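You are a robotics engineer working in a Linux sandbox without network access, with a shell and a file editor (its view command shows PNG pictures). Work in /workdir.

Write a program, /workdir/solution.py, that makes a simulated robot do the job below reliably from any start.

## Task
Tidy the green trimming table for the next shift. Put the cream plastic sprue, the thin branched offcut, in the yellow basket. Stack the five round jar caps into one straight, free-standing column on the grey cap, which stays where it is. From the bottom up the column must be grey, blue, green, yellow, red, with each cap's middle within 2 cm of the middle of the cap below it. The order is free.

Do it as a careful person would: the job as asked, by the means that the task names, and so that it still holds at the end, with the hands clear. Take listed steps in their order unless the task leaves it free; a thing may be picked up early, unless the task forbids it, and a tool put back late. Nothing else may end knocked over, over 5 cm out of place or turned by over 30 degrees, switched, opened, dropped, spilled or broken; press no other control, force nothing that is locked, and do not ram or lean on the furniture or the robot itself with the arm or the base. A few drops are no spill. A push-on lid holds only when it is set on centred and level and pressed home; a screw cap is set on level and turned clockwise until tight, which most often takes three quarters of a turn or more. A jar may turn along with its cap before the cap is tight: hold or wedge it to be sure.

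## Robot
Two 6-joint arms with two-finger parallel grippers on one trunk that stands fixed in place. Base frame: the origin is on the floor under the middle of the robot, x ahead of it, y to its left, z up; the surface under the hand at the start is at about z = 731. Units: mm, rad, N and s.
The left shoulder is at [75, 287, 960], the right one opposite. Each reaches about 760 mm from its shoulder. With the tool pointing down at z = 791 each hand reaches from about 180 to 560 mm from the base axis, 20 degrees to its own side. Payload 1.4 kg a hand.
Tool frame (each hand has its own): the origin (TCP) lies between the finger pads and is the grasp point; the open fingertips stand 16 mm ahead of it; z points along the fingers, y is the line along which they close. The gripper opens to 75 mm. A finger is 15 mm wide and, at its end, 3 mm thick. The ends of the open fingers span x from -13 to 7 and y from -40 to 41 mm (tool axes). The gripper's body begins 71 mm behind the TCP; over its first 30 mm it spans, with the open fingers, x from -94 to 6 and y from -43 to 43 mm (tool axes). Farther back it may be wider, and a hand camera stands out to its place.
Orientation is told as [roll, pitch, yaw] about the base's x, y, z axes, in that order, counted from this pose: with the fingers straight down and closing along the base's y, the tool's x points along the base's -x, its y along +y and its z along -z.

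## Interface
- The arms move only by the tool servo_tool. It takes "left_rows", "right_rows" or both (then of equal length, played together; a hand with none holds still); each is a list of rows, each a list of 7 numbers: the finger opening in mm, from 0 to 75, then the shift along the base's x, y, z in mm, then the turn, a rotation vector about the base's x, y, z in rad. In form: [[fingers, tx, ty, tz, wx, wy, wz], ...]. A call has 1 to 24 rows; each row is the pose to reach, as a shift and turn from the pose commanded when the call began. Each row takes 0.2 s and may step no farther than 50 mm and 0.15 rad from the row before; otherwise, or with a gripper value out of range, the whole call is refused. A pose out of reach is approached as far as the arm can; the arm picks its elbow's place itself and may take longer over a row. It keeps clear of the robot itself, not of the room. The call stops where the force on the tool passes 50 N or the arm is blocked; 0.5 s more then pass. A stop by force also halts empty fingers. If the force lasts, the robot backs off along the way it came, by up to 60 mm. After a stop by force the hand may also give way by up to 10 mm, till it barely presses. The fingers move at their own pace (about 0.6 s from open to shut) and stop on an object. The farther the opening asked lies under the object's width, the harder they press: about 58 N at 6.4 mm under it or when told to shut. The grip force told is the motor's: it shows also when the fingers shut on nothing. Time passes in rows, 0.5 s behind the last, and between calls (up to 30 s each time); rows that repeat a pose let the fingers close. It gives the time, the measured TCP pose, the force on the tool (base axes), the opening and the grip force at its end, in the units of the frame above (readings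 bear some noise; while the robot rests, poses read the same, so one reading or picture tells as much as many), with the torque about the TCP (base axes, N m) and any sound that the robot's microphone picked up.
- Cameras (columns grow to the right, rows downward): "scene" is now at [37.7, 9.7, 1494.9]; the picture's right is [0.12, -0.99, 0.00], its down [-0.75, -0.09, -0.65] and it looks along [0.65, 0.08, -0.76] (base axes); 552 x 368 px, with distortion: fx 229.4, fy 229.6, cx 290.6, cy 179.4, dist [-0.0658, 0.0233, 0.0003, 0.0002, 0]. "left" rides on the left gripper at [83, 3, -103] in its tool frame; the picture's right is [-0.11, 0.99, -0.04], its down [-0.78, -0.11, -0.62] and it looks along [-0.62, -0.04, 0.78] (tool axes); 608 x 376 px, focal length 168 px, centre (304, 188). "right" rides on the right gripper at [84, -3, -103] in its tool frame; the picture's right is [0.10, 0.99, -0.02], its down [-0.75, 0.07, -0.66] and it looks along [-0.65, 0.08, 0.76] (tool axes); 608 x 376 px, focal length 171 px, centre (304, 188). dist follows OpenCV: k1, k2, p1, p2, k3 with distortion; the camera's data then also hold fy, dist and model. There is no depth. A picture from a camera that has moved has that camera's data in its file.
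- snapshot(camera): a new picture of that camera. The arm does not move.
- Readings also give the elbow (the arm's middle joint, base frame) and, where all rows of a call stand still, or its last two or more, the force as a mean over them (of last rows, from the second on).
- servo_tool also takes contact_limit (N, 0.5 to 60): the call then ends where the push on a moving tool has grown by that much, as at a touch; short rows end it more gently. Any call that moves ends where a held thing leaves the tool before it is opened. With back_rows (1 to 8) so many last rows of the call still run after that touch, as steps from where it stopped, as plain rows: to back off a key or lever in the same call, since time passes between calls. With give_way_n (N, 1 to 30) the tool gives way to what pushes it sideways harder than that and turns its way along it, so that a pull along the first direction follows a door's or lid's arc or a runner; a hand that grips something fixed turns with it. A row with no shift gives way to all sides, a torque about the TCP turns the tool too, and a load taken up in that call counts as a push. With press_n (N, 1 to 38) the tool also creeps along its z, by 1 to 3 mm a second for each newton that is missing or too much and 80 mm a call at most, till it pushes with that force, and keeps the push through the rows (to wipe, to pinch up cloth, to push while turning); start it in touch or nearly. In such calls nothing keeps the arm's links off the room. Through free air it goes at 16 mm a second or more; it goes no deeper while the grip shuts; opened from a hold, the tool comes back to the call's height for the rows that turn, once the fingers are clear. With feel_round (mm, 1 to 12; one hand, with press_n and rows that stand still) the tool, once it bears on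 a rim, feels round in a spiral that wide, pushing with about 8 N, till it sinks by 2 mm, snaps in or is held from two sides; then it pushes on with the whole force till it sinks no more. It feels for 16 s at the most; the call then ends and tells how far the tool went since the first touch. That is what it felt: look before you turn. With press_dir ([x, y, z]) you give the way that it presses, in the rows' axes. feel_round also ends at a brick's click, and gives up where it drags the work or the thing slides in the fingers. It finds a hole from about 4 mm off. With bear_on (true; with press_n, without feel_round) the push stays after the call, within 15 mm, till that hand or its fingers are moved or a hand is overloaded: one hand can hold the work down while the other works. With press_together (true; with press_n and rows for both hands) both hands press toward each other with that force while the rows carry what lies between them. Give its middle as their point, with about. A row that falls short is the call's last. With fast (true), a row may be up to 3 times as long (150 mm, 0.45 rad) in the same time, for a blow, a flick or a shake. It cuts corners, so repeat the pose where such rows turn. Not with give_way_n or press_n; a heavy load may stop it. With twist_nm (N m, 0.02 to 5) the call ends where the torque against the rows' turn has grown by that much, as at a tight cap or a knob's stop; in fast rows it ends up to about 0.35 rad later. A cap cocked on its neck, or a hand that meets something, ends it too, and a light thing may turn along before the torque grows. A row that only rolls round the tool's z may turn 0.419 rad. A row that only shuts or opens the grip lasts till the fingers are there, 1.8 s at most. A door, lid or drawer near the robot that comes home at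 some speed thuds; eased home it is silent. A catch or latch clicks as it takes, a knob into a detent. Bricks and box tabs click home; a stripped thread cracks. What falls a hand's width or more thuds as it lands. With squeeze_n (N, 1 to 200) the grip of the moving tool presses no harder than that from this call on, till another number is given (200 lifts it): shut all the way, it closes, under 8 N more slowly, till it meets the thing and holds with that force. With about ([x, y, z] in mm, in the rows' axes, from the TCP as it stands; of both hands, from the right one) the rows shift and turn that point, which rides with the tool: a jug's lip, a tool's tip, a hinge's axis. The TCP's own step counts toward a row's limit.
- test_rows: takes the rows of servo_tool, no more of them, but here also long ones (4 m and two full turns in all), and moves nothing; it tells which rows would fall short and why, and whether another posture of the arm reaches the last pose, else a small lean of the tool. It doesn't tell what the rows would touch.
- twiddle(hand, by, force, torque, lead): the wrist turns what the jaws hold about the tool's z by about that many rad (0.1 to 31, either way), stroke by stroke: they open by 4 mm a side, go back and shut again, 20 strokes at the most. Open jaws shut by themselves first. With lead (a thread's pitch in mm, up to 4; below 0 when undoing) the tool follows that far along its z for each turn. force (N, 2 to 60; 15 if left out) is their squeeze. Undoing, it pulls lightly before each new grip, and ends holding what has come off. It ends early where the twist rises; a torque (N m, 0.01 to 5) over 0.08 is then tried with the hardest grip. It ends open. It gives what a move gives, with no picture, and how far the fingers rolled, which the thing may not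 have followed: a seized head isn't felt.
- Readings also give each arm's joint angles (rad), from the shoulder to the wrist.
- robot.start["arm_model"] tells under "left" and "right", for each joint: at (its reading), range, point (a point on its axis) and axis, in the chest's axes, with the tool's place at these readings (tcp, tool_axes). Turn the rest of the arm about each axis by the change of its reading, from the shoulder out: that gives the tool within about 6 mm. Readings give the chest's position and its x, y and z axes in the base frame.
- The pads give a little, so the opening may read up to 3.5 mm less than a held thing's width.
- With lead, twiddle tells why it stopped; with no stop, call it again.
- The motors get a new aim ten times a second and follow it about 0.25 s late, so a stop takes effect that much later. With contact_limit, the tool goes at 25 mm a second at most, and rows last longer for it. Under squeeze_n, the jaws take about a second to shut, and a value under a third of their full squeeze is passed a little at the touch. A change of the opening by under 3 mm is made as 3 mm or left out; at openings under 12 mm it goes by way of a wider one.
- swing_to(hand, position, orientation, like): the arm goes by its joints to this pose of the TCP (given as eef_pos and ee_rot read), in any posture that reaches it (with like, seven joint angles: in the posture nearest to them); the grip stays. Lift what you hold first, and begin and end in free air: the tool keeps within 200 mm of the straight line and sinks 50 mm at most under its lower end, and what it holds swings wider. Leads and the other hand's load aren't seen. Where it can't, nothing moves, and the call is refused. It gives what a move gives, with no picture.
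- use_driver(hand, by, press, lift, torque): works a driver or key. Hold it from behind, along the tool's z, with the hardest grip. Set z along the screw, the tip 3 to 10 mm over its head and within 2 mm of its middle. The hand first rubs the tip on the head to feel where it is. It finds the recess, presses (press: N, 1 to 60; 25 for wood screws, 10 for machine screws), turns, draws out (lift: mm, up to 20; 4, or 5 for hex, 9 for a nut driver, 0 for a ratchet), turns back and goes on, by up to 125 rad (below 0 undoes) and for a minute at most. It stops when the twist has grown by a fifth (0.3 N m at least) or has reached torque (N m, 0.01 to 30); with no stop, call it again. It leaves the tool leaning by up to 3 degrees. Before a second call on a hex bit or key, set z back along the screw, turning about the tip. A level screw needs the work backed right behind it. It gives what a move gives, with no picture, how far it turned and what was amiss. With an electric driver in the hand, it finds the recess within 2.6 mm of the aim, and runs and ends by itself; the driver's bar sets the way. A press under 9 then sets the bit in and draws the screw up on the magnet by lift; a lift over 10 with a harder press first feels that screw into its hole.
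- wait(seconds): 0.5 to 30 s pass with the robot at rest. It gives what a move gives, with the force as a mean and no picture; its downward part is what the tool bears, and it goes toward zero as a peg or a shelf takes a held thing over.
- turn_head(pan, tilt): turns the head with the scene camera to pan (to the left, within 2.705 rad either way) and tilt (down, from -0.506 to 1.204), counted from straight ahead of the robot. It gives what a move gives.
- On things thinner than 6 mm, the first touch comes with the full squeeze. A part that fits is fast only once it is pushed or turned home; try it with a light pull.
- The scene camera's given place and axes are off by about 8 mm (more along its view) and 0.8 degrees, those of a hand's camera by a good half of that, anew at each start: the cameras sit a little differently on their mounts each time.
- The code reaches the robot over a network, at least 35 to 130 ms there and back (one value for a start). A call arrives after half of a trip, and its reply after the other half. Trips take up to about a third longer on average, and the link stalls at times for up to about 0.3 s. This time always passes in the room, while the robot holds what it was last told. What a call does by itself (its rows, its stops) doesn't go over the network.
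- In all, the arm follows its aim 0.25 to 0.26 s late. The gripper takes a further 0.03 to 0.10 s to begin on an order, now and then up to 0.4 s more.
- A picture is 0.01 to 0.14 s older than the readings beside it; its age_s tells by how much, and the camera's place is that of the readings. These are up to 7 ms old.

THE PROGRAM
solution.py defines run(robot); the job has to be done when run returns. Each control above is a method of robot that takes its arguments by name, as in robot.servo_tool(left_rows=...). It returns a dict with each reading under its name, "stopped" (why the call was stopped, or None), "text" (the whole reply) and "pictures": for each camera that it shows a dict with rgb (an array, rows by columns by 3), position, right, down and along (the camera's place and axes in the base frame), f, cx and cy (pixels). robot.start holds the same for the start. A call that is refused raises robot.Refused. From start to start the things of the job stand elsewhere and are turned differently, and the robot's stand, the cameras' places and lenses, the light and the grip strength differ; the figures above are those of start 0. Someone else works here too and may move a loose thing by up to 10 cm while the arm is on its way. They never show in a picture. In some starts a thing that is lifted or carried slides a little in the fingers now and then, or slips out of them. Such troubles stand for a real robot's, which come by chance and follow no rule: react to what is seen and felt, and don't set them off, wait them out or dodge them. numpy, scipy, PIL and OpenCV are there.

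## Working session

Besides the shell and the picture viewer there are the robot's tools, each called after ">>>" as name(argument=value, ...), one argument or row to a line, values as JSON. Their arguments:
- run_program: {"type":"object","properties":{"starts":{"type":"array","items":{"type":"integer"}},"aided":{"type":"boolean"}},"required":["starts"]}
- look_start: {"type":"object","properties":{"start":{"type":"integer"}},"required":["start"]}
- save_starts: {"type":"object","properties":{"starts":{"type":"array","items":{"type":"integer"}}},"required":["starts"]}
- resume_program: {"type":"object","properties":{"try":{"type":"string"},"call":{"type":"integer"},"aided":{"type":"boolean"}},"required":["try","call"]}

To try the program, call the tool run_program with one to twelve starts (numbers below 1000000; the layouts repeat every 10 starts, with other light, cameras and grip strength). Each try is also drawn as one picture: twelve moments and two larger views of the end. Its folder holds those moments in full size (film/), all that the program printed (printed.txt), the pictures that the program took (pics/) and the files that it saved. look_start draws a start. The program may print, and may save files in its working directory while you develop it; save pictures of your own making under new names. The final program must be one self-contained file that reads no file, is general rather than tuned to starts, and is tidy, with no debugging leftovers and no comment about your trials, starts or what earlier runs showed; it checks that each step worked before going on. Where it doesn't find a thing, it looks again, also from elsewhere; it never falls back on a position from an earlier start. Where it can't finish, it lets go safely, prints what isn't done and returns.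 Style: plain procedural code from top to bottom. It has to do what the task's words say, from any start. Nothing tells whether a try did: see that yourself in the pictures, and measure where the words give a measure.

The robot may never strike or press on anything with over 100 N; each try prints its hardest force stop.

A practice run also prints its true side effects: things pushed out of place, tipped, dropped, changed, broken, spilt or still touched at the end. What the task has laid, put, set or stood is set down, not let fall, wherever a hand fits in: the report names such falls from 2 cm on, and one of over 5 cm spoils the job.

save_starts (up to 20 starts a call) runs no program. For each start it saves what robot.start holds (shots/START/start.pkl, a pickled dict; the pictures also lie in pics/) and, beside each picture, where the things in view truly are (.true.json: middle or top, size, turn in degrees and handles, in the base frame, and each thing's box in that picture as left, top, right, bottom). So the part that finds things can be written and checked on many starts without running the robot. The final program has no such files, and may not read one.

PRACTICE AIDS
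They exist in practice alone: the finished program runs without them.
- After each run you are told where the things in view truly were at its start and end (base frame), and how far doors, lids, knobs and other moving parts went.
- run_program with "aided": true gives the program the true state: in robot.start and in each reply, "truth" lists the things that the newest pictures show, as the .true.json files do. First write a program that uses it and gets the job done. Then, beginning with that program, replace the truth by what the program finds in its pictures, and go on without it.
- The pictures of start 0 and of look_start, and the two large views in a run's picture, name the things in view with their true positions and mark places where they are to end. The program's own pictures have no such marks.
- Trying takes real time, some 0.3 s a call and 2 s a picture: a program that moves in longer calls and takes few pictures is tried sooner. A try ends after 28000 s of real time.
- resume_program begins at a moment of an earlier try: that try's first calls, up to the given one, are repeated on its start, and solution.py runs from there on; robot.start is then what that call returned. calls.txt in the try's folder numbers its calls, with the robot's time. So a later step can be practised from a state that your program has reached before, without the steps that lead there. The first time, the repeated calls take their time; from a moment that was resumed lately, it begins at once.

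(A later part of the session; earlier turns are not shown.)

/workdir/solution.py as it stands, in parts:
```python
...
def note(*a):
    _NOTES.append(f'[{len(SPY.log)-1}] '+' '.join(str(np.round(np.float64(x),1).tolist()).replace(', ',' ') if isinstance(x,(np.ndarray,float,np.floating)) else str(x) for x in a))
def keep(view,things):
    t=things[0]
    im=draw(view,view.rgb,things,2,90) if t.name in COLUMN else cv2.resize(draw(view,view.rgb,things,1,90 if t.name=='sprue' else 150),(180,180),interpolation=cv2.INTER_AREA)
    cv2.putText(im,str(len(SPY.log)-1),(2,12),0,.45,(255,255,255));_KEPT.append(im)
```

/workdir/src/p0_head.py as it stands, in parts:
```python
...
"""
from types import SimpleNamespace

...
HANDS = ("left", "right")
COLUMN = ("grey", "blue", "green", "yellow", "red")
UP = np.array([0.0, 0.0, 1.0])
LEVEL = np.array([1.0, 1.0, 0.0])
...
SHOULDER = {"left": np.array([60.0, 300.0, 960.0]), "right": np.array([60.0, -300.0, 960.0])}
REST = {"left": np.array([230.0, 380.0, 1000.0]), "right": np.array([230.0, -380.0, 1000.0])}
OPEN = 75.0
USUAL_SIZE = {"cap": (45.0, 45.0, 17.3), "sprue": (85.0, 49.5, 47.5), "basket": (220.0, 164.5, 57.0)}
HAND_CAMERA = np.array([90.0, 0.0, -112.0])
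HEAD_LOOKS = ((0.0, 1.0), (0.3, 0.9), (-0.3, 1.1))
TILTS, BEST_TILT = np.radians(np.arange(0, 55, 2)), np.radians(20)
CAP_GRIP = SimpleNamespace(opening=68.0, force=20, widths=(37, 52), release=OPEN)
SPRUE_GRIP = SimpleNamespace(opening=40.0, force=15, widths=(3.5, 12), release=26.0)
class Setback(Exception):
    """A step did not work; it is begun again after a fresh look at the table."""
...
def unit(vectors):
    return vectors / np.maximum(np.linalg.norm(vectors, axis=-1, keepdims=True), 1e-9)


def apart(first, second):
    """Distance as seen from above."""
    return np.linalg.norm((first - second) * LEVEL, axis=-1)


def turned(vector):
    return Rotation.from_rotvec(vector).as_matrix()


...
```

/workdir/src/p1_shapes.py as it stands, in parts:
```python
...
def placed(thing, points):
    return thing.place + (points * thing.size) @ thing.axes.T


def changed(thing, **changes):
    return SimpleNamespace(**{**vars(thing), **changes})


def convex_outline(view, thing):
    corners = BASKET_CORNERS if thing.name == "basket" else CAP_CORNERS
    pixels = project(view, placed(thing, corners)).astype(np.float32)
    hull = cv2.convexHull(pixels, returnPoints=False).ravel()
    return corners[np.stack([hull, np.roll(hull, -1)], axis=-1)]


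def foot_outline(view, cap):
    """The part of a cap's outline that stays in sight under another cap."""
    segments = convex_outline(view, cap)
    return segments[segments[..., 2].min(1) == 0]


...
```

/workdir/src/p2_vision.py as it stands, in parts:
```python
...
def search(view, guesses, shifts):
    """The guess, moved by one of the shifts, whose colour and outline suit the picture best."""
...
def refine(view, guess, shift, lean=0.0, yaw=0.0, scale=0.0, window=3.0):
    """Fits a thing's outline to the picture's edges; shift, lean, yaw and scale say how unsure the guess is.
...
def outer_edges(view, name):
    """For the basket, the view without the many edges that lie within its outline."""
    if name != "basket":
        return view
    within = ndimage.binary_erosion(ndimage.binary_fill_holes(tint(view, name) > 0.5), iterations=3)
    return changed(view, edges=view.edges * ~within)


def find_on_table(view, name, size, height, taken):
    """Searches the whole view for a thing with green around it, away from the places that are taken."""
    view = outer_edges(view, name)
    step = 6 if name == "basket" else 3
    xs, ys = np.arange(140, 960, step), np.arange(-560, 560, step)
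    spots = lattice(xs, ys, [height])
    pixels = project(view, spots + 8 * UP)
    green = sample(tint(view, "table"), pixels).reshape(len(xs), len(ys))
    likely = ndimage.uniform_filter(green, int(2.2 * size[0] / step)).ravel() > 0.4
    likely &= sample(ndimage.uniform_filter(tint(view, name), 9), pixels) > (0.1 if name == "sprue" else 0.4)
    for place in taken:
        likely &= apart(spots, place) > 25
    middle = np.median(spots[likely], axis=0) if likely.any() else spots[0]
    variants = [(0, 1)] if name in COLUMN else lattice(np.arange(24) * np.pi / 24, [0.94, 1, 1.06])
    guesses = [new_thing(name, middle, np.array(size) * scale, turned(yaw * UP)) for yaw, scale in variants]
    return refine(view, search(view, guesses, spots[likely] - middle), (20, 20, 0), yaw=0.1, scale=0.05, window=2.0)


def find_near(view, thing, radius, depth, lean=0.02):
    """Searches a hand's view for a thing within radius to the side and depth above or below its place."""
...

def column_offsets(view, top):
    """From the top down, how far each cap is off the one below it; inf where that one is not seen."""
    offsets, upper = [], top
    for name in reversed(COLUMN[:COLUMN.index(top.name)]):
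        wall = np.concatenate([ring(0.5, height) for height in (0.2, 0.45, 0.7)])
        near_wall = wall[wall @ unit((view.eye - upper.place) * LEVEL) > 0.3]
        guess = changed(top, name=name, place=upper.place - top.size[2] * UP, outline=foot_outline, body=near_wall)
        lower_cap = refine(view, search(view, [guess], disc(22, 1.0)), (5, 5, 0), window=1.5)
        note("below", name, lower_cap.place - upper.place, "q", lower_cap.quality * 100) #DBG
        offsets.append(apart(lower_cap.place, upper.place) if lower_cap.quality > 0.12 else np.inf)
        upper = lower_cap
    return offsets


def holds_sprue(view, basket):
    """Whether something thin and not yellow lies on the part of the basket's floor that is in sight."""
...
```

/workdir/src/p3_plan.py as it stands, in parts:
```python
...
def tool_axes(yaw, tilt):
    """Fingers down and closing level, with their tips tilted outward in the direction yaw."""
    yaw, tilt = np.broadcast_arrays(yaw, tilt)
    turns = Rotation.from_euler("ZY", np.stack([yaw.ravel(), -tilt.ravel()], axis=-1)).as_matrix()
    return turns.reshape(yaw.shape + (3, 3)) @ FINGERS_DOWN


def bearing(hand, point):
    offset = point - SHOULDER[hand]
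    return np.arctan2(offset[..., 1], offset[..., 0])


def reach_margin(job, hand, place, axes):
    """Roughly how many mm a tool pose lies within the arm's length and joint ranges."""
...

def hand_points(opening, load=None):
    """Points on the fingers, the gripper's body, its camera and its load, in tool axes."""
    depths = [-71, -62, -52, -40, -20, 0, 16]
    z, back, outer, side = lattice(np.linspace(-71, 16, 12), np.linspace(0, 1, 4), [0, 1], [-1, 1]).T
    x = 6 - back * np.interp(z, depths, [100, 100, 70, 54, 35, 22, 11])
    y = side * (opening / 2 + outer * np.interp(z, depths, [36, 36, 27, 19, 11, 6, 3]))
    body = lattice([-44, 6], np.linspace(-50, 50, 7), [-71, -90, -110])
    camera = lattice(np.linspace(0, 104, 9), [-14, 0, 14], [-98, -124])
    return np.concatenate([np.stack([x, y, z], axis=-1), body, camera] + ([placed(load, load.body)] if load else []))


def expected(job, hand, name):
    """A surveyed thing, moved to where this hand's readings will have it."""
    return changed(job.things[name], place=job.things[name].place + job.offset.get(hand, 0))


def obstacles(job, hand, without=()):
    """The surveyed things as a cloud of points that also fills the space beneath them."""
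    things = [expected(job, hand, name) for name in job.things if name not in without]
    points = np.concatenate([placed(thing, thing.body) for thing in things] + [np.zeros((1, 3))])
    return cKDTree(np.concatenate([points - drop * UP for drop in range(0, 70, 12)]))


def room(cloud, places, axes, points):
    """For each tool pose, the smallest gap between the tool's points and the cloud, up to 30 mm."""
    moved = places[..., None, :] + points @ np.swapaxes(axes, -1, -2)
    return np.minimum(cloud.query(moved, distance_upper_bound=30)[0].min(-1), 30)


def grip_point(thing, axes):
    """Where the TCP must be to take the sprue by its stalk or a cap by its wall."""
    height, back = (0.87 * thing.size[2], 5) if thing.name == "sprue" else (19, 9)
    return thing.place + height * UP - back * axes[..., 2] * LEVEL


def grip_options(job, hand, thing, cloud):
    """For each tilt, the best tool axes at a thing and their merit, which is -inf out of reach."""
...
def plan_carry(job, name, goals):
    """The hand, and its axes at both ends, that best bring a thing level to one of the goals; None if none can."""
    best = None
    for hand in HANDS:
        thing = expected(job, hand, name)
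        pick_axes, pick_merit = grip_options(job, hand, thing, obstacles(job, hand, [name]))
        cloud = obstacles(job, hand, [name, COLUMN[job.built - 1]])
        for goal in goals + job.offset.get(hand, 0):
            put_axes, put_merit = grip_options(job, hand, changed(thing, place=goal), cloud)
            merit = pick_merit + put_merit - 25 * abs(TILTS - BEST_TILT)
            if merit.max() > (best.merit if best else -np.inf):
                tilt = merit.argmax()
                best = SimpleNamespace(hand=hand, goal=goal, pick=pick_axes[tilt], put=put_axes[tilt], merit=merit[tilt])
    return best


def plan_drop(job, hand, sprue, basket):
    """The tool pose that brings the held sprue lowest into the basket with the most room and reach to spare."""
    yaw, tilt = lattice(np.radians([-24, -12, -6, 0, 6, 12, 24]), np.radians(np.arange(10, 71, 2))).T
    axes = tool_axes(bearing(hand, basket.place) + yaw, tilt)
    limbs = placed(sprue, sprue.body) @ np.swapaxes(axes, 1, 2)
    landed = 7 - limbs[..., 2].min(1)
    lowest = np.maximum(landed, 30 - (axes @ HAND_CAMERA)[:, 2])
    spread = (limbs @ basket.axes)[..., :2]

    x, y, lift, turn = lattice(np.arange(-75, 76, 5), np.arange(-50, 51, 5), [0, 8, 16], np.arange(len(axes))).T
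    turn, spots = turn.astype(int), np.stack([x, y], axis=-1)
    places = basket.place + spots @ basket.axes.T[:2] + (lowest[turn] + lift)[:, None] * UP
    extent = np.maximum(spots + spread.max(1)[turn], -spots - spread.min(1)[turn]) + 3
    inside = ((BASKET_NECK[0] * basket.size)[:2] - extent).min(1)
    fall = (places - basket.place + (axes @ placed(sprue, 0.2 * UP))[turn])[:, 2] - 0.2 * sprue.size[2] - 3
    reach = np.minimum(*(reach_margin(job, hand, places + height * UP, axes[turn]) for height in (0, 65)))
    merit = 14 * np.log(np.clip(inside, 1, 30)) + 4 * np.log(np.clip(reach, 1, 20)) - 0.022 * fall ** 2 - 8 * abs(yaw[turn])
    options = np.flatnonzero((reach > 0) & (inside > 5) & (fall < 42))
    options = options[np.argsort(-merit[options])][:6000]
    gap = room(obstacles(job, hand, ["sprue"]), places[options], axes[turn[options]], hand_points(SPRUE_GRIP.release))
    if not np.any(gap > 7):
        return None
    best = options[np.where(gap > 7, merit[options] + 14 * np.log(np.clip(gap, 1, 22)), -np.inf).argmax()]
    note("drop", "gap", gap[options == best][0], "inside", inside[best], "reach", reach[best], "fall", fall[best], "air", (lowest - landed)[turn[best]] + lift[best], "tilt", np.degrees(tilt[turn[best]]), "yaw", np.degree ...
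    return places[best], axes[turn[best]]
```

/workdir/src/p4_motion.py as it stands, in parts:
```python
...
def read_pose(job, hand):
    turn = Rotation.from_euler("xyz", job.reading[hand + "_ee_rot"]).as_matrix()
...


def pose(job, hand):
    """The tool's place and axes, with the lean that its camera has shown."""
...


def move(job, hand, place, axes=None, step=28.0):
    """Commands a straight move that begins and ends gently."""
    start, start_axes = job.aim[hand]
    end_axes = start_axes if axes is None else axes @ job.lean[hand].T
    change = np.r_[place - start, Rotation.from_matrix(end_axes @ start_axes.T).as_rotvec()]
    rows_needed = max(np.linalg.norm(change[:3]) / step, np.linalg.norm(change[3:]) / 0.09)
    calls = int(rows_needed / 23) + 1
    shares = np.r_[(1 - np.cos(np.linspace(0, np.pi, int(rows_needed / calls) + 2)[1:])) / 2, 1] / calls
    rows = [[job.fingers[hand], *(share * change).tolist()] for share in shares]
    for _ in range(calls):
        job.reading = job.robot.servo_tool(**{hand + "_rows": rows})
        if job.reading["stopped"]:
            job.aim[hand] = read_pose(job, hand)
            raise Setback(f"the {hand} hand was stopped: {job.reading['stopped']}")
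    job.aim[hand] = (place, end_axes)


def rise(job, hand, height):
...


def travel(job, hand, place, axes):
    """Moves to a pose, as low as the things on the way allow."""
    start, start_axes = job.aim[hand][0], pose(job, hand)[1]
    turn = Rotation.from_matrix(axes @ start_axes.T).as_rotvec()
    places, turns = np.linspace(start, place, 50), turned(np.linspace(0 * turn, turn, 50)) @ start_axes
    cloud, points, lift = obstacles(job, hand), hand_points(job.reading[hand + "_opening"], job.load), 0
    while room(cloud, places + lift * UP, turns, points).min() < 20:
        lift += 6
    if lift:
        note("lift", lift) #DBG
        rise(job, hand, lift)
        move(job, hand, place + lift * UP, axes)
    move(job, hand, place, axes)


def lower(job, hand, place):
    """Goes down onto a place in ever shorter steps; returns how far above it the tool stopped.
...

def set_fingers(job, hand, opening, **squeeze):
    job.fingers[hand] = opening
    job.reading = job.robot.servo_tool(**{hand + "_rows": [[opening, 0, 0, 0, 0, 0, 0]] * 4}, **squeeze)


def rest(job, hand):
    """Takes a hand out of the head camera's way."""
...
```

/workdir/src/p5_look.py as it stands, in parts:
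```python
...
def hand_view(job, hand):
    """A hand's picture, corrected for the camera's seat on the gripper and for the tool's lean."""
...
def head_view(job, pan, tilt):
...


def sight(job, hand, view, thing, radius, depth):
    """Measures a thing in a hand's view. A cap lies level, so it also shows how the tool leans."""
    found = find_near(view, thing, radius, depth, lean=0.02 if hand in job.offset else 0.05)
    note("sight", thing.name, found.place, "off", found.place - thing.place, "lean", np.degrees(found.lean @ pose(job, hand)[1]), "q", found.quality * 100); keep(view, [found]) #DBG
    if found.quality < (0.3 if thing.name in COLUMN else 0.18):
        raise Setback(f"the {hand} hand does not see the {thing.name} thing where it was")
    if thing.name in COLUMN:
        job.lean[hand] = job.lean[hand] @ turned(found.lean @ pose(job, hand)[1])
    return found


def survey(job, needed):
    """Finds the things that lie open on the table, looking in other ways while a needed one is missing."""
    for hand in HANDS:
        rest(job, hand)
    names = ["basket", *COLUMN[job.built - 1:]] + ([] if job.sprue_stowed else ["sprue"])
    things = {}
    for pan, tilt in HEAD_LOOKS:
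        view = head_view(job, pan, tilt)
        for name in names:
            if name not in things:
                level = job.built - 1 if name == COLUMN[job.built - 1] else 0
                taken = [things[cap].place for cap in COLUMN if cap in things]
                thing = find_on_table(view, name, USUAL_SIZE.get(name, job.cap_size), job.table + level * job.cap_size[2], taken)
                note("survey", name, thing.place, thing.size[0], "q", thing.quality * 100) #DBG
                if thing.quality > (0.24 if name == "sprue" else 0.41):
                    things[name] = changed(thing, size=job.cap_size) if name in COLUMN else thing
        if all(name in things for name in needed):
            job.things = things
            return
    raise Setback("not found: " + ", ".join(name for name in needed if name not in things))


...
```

```bash
cd /workdir/src && mkdir -p ../dev/v009 && cp p?_*.py ../dev/v009/ && python - <<'E'
import re
def sub(f,a,b,n=1):
    s=open(f).read(); assert s.count(a)>=1,(f,a); open(f,'w').write(s.replace(a,b) if n==0 else s.replace(a,b,n))
def cut(f,name):
    s=open(f).read(); s2=re.sub(r'def '+name+r'\(.*?\n\n\n','',s,1,flags=re.S); assert s2!=s; open(f,'w').write(s2)
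sub('p0_head.py','''OPEN = 75.0
USUAL_SIZE = {"cap": (45.0, 45.0, 17.3), "sprue": (85.0, 49.5, 47.5), "basket": (220.0, 164.5, 57.0)}
''','''LOOKOUT = {"left": np.array([360.0, 140.0, 200.0]), "right": np.array([360.0, -140.0, 200.0])}
BETWEEN_HANDS = np.array([460.0, 0.0, 0.0])
OPEN, SHUT = 75.0, 3.0
CAP_HEIGHT = 17.3
USUAL_SIZE = {"basket": (220, 164.5, 57), "sprue": (85, 49.5, 47.5), **dict.fromkeys(COLUMN, (45.2, 45.2, CAP_HEIGHT))}
''')
cut('p1_shapes.py','foot_outline')
sub('p1_shapes.py','def convex_outline','''def label(name):
    return f"the {name} cap" if name in COLUMN else f"the {name}"


def convex_outline''')
cut('p2_vision.py','column_offsets')
sub('p2_vision.py','''def find_on_table(view, name, size, height, taken):
    """Searches the whole view for a thing with green around it, away from the places that are taken."""
    view = outer_edges(view, name)
''','''def find_on_table(view, name, height, taken=()):
    """Searches the whole view for a thing with green around it, away from the taken places; None if not there."""
    view, size = outer_edges(view, name), np.array(USUAL_SIZE[name])
''')
sub('p2_vision.py','np.array(size) * scale, turned(yaw * UP))','size * scale, turned(yaw * UP))')
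sub('p2_vision.py','''    return refine(view, search(view, guesses, spots[likely] - middle), (20, 20, 0), yaw=0.1, scale=0.05, window=2.0)
''','''    found = refine(view, search(view, guesses, spots[likely] - middle), (20, 20, 0), yaw=0.1, scale=0.05, window=2.0)
    note("survey", name, found.place, found.size[0], "q", found.quality * 100) #DBG
    if found.quality < {"sprue": 0.24, "green": 0.32}.get(name, 0.41):
        return None
    return changed(found, size=size) if name in COLUMN else found
''')
sub('p3_plan.py','''def expected(job, hand, name):
    """A surveyed thing, moved to where this hand's readings will have it."""
    return changed(job.things[name], place=job.things[name].place + job.offset.get(hand, 0))
''','''def surveyed(job, name):
    if name not in job.things:
        raise Setback(f"{label(name)} is not to be seen")
    return job.things[name]


def expected(job, hand, name):
    """A surveyed thing, moved to where this hand's readings will have it."""
    thing = surveyed(job, name)
    return changed(thing, place=thing.place + job.offset.get(hand, 0))
''')
sub('p3_plan.py','''        cloud = obstacles(job, hand, [name, COLUMN[job.built - 1]])
        for goal in goals + job.offset.get(hand, 0):
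            put_axes, put_merit = grip_options(job, hand, changed(thing, place=goal), cloud)
''','''        for goal in goals + job.offset.get(hand, 0):
            beneath = [other for other in job.things if apart(expected(job, hand, other).place, goal) < 1]
            cloud = obstacles(job, hand, [name, *beneath])
            put_axes, put_merit = grip_options(job, hand, changed(thing, place=goal), cloud)
''')
sub('p3_plan.py','def plan_drop(','''def free_spots(job, name):
    """Spots with room for the named thing. They lie between places where things have stood, and so on the table."""
    spots = np.mean(list(combinations_with_replacement(job.first_places.values(), 3)), axis=1)
    spots = spots * LEVEL + job.table * UP
    points = np.concatenate([placed(thing, thing.body) for thing in job.things.values()])
    spots = spots[apart(spots[:, None], points).min(1) > USUAL_SIZE[name][0] / 2 + 30]
    spots = spots[apart(spots, surveyed(job, "basket").place) > 100]
    return spots[np.argsort(apart(spots, BETWEEN_HANDS))[:6]]


def plan_drop(''')
sub('p0_head.py','from types import','from itertools import combinations_with_replacement\nfrom types import')
s=open('p5_look.py').read()
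s=s[:s.index('def survey(')].replace('the {thing.name} thing','{label(thing.name)}')+'''def table_views(job):
    """Yields views of the whole table: first the head's, then each hand's from above."""
    for pan, tilt in HEAD_LOOKS:
        yield head_view(job, pan, tilt)
    for hand in HANDS:
        place, offset = LOOKOUT[hand] + job.table * UP, job.offset.get(hand, 0)
        move(job, hand, place, tool_axes(bearing(hand, place), 0.1))
        view = hand_view(job, hand)
        rest(job, hand)
        yield changed(view, eye=view.eye - offset, tcp=view.tcp - offset)


def find_column(job, view):
    """The caps of the column. Its top is the cap whose whole face shows over the column's foot."""
    for level, name in enumerate(COLUMN[:job.built + 1]):
        top = find_on_table(view, name, job.table + level * CAP_HEIGHT)
        if top and (level == job.built - 1 or apart(top.place, job.foot) < 28):
            return {cap: changed(top, name=cap, place=top.place - (level - below) * CAP_HEIGHT * UP)
                    for below, cap in enumerate(COLUMN[:level + 1])}
    return {}


def survey(job):
    """Finds the column, the basket and the loose things, looking from elsewhere while one of them is missing."""
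    job.things, job.sprue_stowed = {}, False
    for view in table_views(job):
        if "grey" not in job.things:
            column = find_column(job, view)
            job.things.update(column)
            job.built = len(column) or job.built
        for name in ("basket", *COLUMN[job.built:], "sprue"):
            taken = [job.things[cap].place for cap in COLUMN if cap in job.things]
            thing = job.things.get(name) or find_on_table(view, name, job.table, taken)
            if thing:
                job.things[name] = thing
                job.first_places.setdefault(name, thing.place)
        if "basket" in job.things and "sprue" not in job.things:
            job.sprue_stowed = job.sprue_stowed or holds_sprue(view, job.things["basket"])
        if len(job.things) + job.sprue_stowed >= len(USUAL_SIZE):
            return


def calibrate(job, hand):
    """Looks at a cap from ever closer, to learn the table's height and how this hand's readings are off."""
    caps = [job.things[name] for name in COLUMN[job.built:] if name in job.things]
    cap = before = min(caps or [surveyed(job, COLUMN[job.built - 1])],
                       key=lambda cap: abs(apart(cap.place, SHOULDER[hand]) - 500) + 200 * (cap.name == "green"))
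    options = tool_axes(bearing(hand, cap.place), TILTS)
    reach = reach_margin(job, hand, cap.place + 60 * UP, options)
    axes = options[(np.minimum(reach, 20) - 25 * abs(TILTS - BEST_TILT)).argmax()]
    for distance, radius, depth in ((120, 85, 70), (50, 20, 20), (15, 8, 8)):
        place = cap.place + 50 * UP - distance * axes[:, 2]
        while room(obstacles(job, hand, [cap.name]), place - cap.place + before.place, axes, hand_points(OPEN)) < 20:
            place = place + 5 * UP
        move(job, hand, place, axes)
        cap = sight(job, hand, hand_view(job, hand), cap, radius, depth)
    if not job.offset:
        job.table += cap.place[2] - before.place[2]
    rise(job, hand, 70)
    rest(job, hand)
    survey(job)
    after = surveyed(job, cap.name)
    if apart(after.place, before.place) > 10 + abs(after.place[2] - before.place[2]):
        raise Setback(f"{label(cap.name)} has been moved")
    job.offset[hand] = cap.place - after.place
    note("offset", hand, job.offset[hand], "lean", np.degrees(Rotation.from_matrix(job.lean[hand]).as_rotvec())) #DBG

'''
open('p5_look.py','w').write(s)
E
cat > p6_job.py <<'E'

# Handling

def grip_of(thing):
    return SPRUE_GRIP if thing.name == "sprue" else CAP_GRIP


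def in_tool_axes(job, hand, thing):
    place, axes = pose(job, hand)
    return changed(thing, place=(thing.place - place) @ axes, axes=axes.T @ thing.axes)


def check_hold(job, hand):
    note("hold", opening(job, hand)) #DBG
    if opening(job, hand) < SHUT:
        name, job.load = job.load.name, None
        raise Setback(f"{label(name)} has slipped out of the fingers")


def measure_load(job, hand, view):
    """Finds how the held thing now sits in the fingers."""
    check_hold(job, hand)
    place, axes = pose(job, hand)
    guess = changed(job.load, place=place + axes @ job.load.place, axes=axes @ job.load.axes)
    found = find_near(view, guess, 8, 8, lean=0.05)
    back = turned(-found.lean)
    found = changed(found, place=place + back @ (found.place - place), axes=back @ found.axes)
    note("load", in_tool_axes(job, hand, found).place, "off", found.place - guess.place, "up", np.degrees(found.axes[:2, 2]), "q", found.quality * 100); keep(view, [found]) #DBG
    if found.quality > 0.3:
        job.load = in_tool_axes(job, hand, found)


def approach(job, hand, name, axes):
    """Brings the hand over a surveyed thing and returns that thing as measured from there."""
    thing = expected(job, hand, name)
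    travel(job, hand, grip_point(thing, axes) + 25 * UP - 45 * axes[:, 2], axes)
    thing = sight(job, hand, hand_view(job, hand), thing, 30, 16)
    move(job, hand, grip_point(thing, axes) + 28 * UP - 14 * axes[:, 2], axes)
    return sight(job, hand, hand_view(job, hand), thing, 10, 8)


def pick_up(job, hand, thing):
    grip, axes = grip_of(thing), pose(job, hand)[1]
    set_fingers(job, hand, grip.opening)
    if lower(job, hand, grip_point(thing, axes)) > 7:
        raise Setback(f"something is in the way at {label(thing.name)}")
    set_fingers(job, hand, 0.0, squeeze_n=grip.force)
    if not grip.widths[0] < opening(job, hand) < grip.widths[1]:
        set_fingers(job, hand, grip.opening)
        raise Setback(f"the fingers have missed {label(thing.name)}")
    job.load = in_tool_axes(job, hand, thing)
    note("picked", job.load.place) #DBG
    job.load.place[1] = 0
    job.things.pop(thing.name, None)
    rise(job, hand, 32)
    check_hold(job, hand)


def let_go(job, hand, height):
    check_hold(job, hand)
    set_fingers(job, hand, grip_of(job.load).release)
    job.load = None
    rise(job, hand, height)


def set_down(job, hand, spot, axes):
    """Sets the held thing on a spot of the table."""
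    place = spot - axes @ job.load.place
    travel(job, hand, place + 35 * UP, axes)
    check_hold(job, hand)
    lower(job, hand, place - 6 * UP)
    let_go(job, hand, 50)


def set_on_column(job, hand, base, axes):
    """Sets the held cap on the column's top cap; returns both as they were then seen."""
    def seat():
        return base.place + CAP_HEIGHT * UP - axes @ job.load.place

    stand_off = 48 * UP + 10 * unit(-axes[:, 0] * LEVEL)
    travel(job, hand, seat() + stand_off + 8 * UP, axes)
    check_hold(job, hand)
    base = sight(job, hand, hand_view(job, hand), base, 25, 12)
    move(job, hand, seat() + stand_off, axes)
    view = hand_view(job, hand)
    measure_load(job, hand, view)
    base = sight(job, hand, view, base, 8, 4)
    cap = changed(job.load, place=base.place + CAP_HEIGHT * UP, axes=np.eye(3))
    if lower(job, hand, seat()) > 10:
        raise Setback("something is in the way at the column")
    let_go(job, hand, 45)
    return base, sight(job, hand, hand_view(job, hand), cap, 20, 4)


def set_in_basket(job, hand, tilt):
    """Measures the basket from its near side and sets the held sprue down in it."""
    basket = expected(job, hand, "basket")
    lookout = basket.place + 120 * unit((SHOULDER[hand] - basket.place) * LEVEL) + (basket.size[2] + 75) * UP
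    travel(job, hand, lookout, tool_axes(bearing(hand, lookout), tilt - 0.05))
    view = hand_view(job, hand)
    measure_load(job, hand, view)
    basket = sight(job, hand, view, basket, 30, 16)
    job.things["basket"] = changed(basket, place=basket.place - job.offset[hand])
    place, axes = plan_drop(job, hand, job.load, basket)
    travel(job, hand, place + (basket.size[2] + 20) * UP, axes)
    check_hold(job, hand)
    if lower(job, hand, place) > 15:
        raise Setback("something is in the way at the basket")
    let_go(job, hand, 90)
    keep(hand_view(job, hand), [basket]) #DBG


def clear_hands(job):
    """Leaves both hands empty and at rest; a thing that is still held is set down on its safe spot."""
    for hand in HANDS:
        if job.aim[hand][0][2] < job.table + 130:
            rise(job, hand, 50)
    if job.load and opening(job, job.safe_spot[0]) > SHUT:
        set_down(job, *job.safe_spot)
    job.load = None
    for hand in HANDS:
        rest(job, hand)


# The job

def put_aside(job, name):
    """Moves a thing to a free spot that both hands reach."""
    plan = plan_carry(job, name, free_spots(job, name))
    if plan is None:
        raise Setback(f"{label(name)} is out of reach")
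    note("aside", name, plan.hand, plan.goal, "tilt", np.degrees(np.arccos(-plan.pick[2, 2])), plan.merit) #DBG
    if plan.hand not in job.offset:
        calibrate(job, plan.hand)
        return
    job.safe_spot = (plan.hand, plan.goal, plan.put)
    pick_up(job, plan.hand, approach(job, plan.hand, name, plan.pick))
    if name in COLUMN[:job.built]:
        job.built -= 1
    set_down(job, *job.safe_spot)


def stack_cap(job, name, top):
    """Puts a cap on the column, and seats it anew while it is off the middle."""
    plan = plan_carry(job, name, top.place[None] + CAP_HEIGHT * UP)
    if plan is None:
        put_aside(job, name)
        return
    hand = plan.hand
    note("plan", name, hand, "tilt", np.degrees(np.arccos(-plan.pick[2, 2])), plan.merit) #DBG
    if hand not in job.offset:
        calibrate(job, hand)
        return
    cap, base = approach(job, hand, name, plan.pick), expected(job, hand, top.name)
    job.safe_spot = (hand, cap.place, plan.pick)
    for tolerance in (6, 8, 12):
        pick_up(job, hand, cap)
        base, cap = set_on_column(job, hand, base, plan.put)
        note("seated", cap.place - base.place) #DBG
        if apart(cap.place, base.place) < tolerance:
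            job.built = job.centred = job.built + 1
            return


def column_step(job):
    """Adds a cap to the column, or takes off one that does not sit well; True once the column stands complete."""
    top = surveyed(job, COLUMN[job.built - 1])
    job.centred = min(job.centred, job.built)
    if job.built == 1:
        job.foot = top.place
    note("column", job.built, job.centred, apart(top.place, job.foot)) #DBG
    if job.centred < job.built or apart(top.place, job.foot) > 7 + 3 * job.built:
        put_aside(job, top.name)
    elif job.built < len(COLUMN):
        stack_cap(job, COLUMN[job.built], top)
    else:
        return True
    return False


def sprue_step(job):
    """Takes the sprue to the basket, or first to where the hand nearer the basket reaches it; True once it is in."""
    if job.sprue_stowed and "sprue" not in job.things:
        return True
    to_basket = {hand: apart(expected(job, hand, "basket").place, SHOULDER[hand]) - 45 for hand in HANDS}
    far = {hand: max(to_basket[hand], apart(expected(job, hand, "sprue").place, SHOULDER[hand]) + 20) for hand in HANDS}
    hand = min(HANDS, key=far.get)
    tilt = np.interp(far[hand], [480, 650], np.radians([25, 50]))
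    options, merit = grip_options(job, hand, expected(job, hand, "sprue"), obstacles(job, hand, ["sprue"]))
    axes = options[(merit - 25 * abs(TILTS - tilt)).argmax()]
    note("sprue", hand, far[hand], np.degrees(tilt), np.degrees(np.arccos(-axes[2, 2]))) #DBG
    if hand not in job.offset:
        calibrate(job, hand)
    elif merit.max() == -np.inf or far[hand] > max(700, min(to_basket.values())):
        put_aside(job, "sprue")
    else:
        sprue = approach(job, hand, "sprue", axes)
        job.safe_spot = (hand, sprue.place, axes)
        pick_up(job, hand, sprue)
        set_in_basket(job, hand, tilt)
    return False


def persist(job, step, rounds):
    """Looks at the table and takes a step, again and again, till the step finds its part of the job done."""
    setbacks_in_a_row = 0
    for _ in range(rounds):
        try:
            clear_hands(job)
            survey(job)
            if step(job):
                return True
            setbacks_in_a_row = 0
        except (Setback, job.robot.Refused) as setback:
            print(f"Looking again: {setback}")
            note("SETBACK", setback) #DBG
            setbacks_in_a_row += 1
            if setbacks_in_a_row >= 3 and not job.load:
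                job.offset, job.lean = {}, dict.fromkeys(HANDS, np.eye(3))
    return False


def run(robot):
    job = SimpleNamespace(
        robot=robot,
        reading=robot.start,
        fingers=dict.fromkeys(HANDS, OPEN),    # the commanded openings
        aim={},                                # the commanded poses
        lean=dict.fromkeys(HANDS, np.eye(3)),  # how each tool is turned from its reading
        mount={hand: [] for hand in HANDS},    # measurements of how each camera sits on its gripper
        offset={},                             # from places as the head sees them to places as each hand does
        table=735.0,                           # the table's height, a guess till a hand has measured it
        things={},                             # what the last survey found
        first_places={},                       # where the things were first seen
        sprue_stowed=False,
        foot=np.zeros(3),                      # where the grey cap was last seen
        built=1,                               # the number of caps in the column
        centred=1,                             # how many of them a hand has seen to be centred
        load=None,                             # the held thing, in tool axes
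        safe_spot=None)                        # the hand, spot and axes for setting it down after a setback
    job.aim = {hand: read_pose(job, hand) for hand in HANDS}
    if not persist(job, sprue_step, 10):
        print("Not done: the sprue is not in the basket.")
    if not persist(job, column_step, 24):
        print(f"Not done: only {job.centred} of the {len(COLUMN)} caps are stacked.")
    try:
        clear_hands(job)
    except (Setback, robot.Refused) as setback:
        print(f"Not done: the hands are not clear, since {setback}.")
E
python - <<'E'
def sub(f,a,b,n=1):
    s=open(f).read(); assert s.count(a)>=1,(f,a); open(f,'w').write(s.replace(a,b) if n==0 else s.replace(a,b,n))
sub('p3_plan.py','''    if not np.any(gap > 7):
        return None
''','''    if not np.any(gap > 7):
        raise Setback("no place in the basket is within reach")
''')
sub('p4_motion.py','def move(','''def opening(job, hand):
    return job.reading[hand + "_opening"]


def move(''')
sub('p4_motion.py','hand_points(job.reading[hand + "_opening"], job.load)','hand_points(opening(job, hand), job.load)')
sub('p4_motion.py','''def set_fingers(job, hand, opening, **squeeze):
    job.fingers[hand] = opening
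    job.reading = job.robot.servo_tool(**{hand + "_rows": [[opening, 0''','''def set_fingers(job, hand, width, **squeeze):
    job.fingers[hand] = width
    job.reading = job.robot.servo_tool(**{hand + "_rows": [[width, 0''')
sub('p3_plan.py','def hand_points(opening,','def hand_points(width,')
sub('p3_plan.py','(opening / 2 +','(width / 2 +')
E
sh build.sh; python -m pyflakes ../solution.py 2>&1 | head
```

```text
947 ../solution.py
python3.13: No module named pyflakes<stdin>:5: DeprecationWarning: 'count' is passed as positional argument
```

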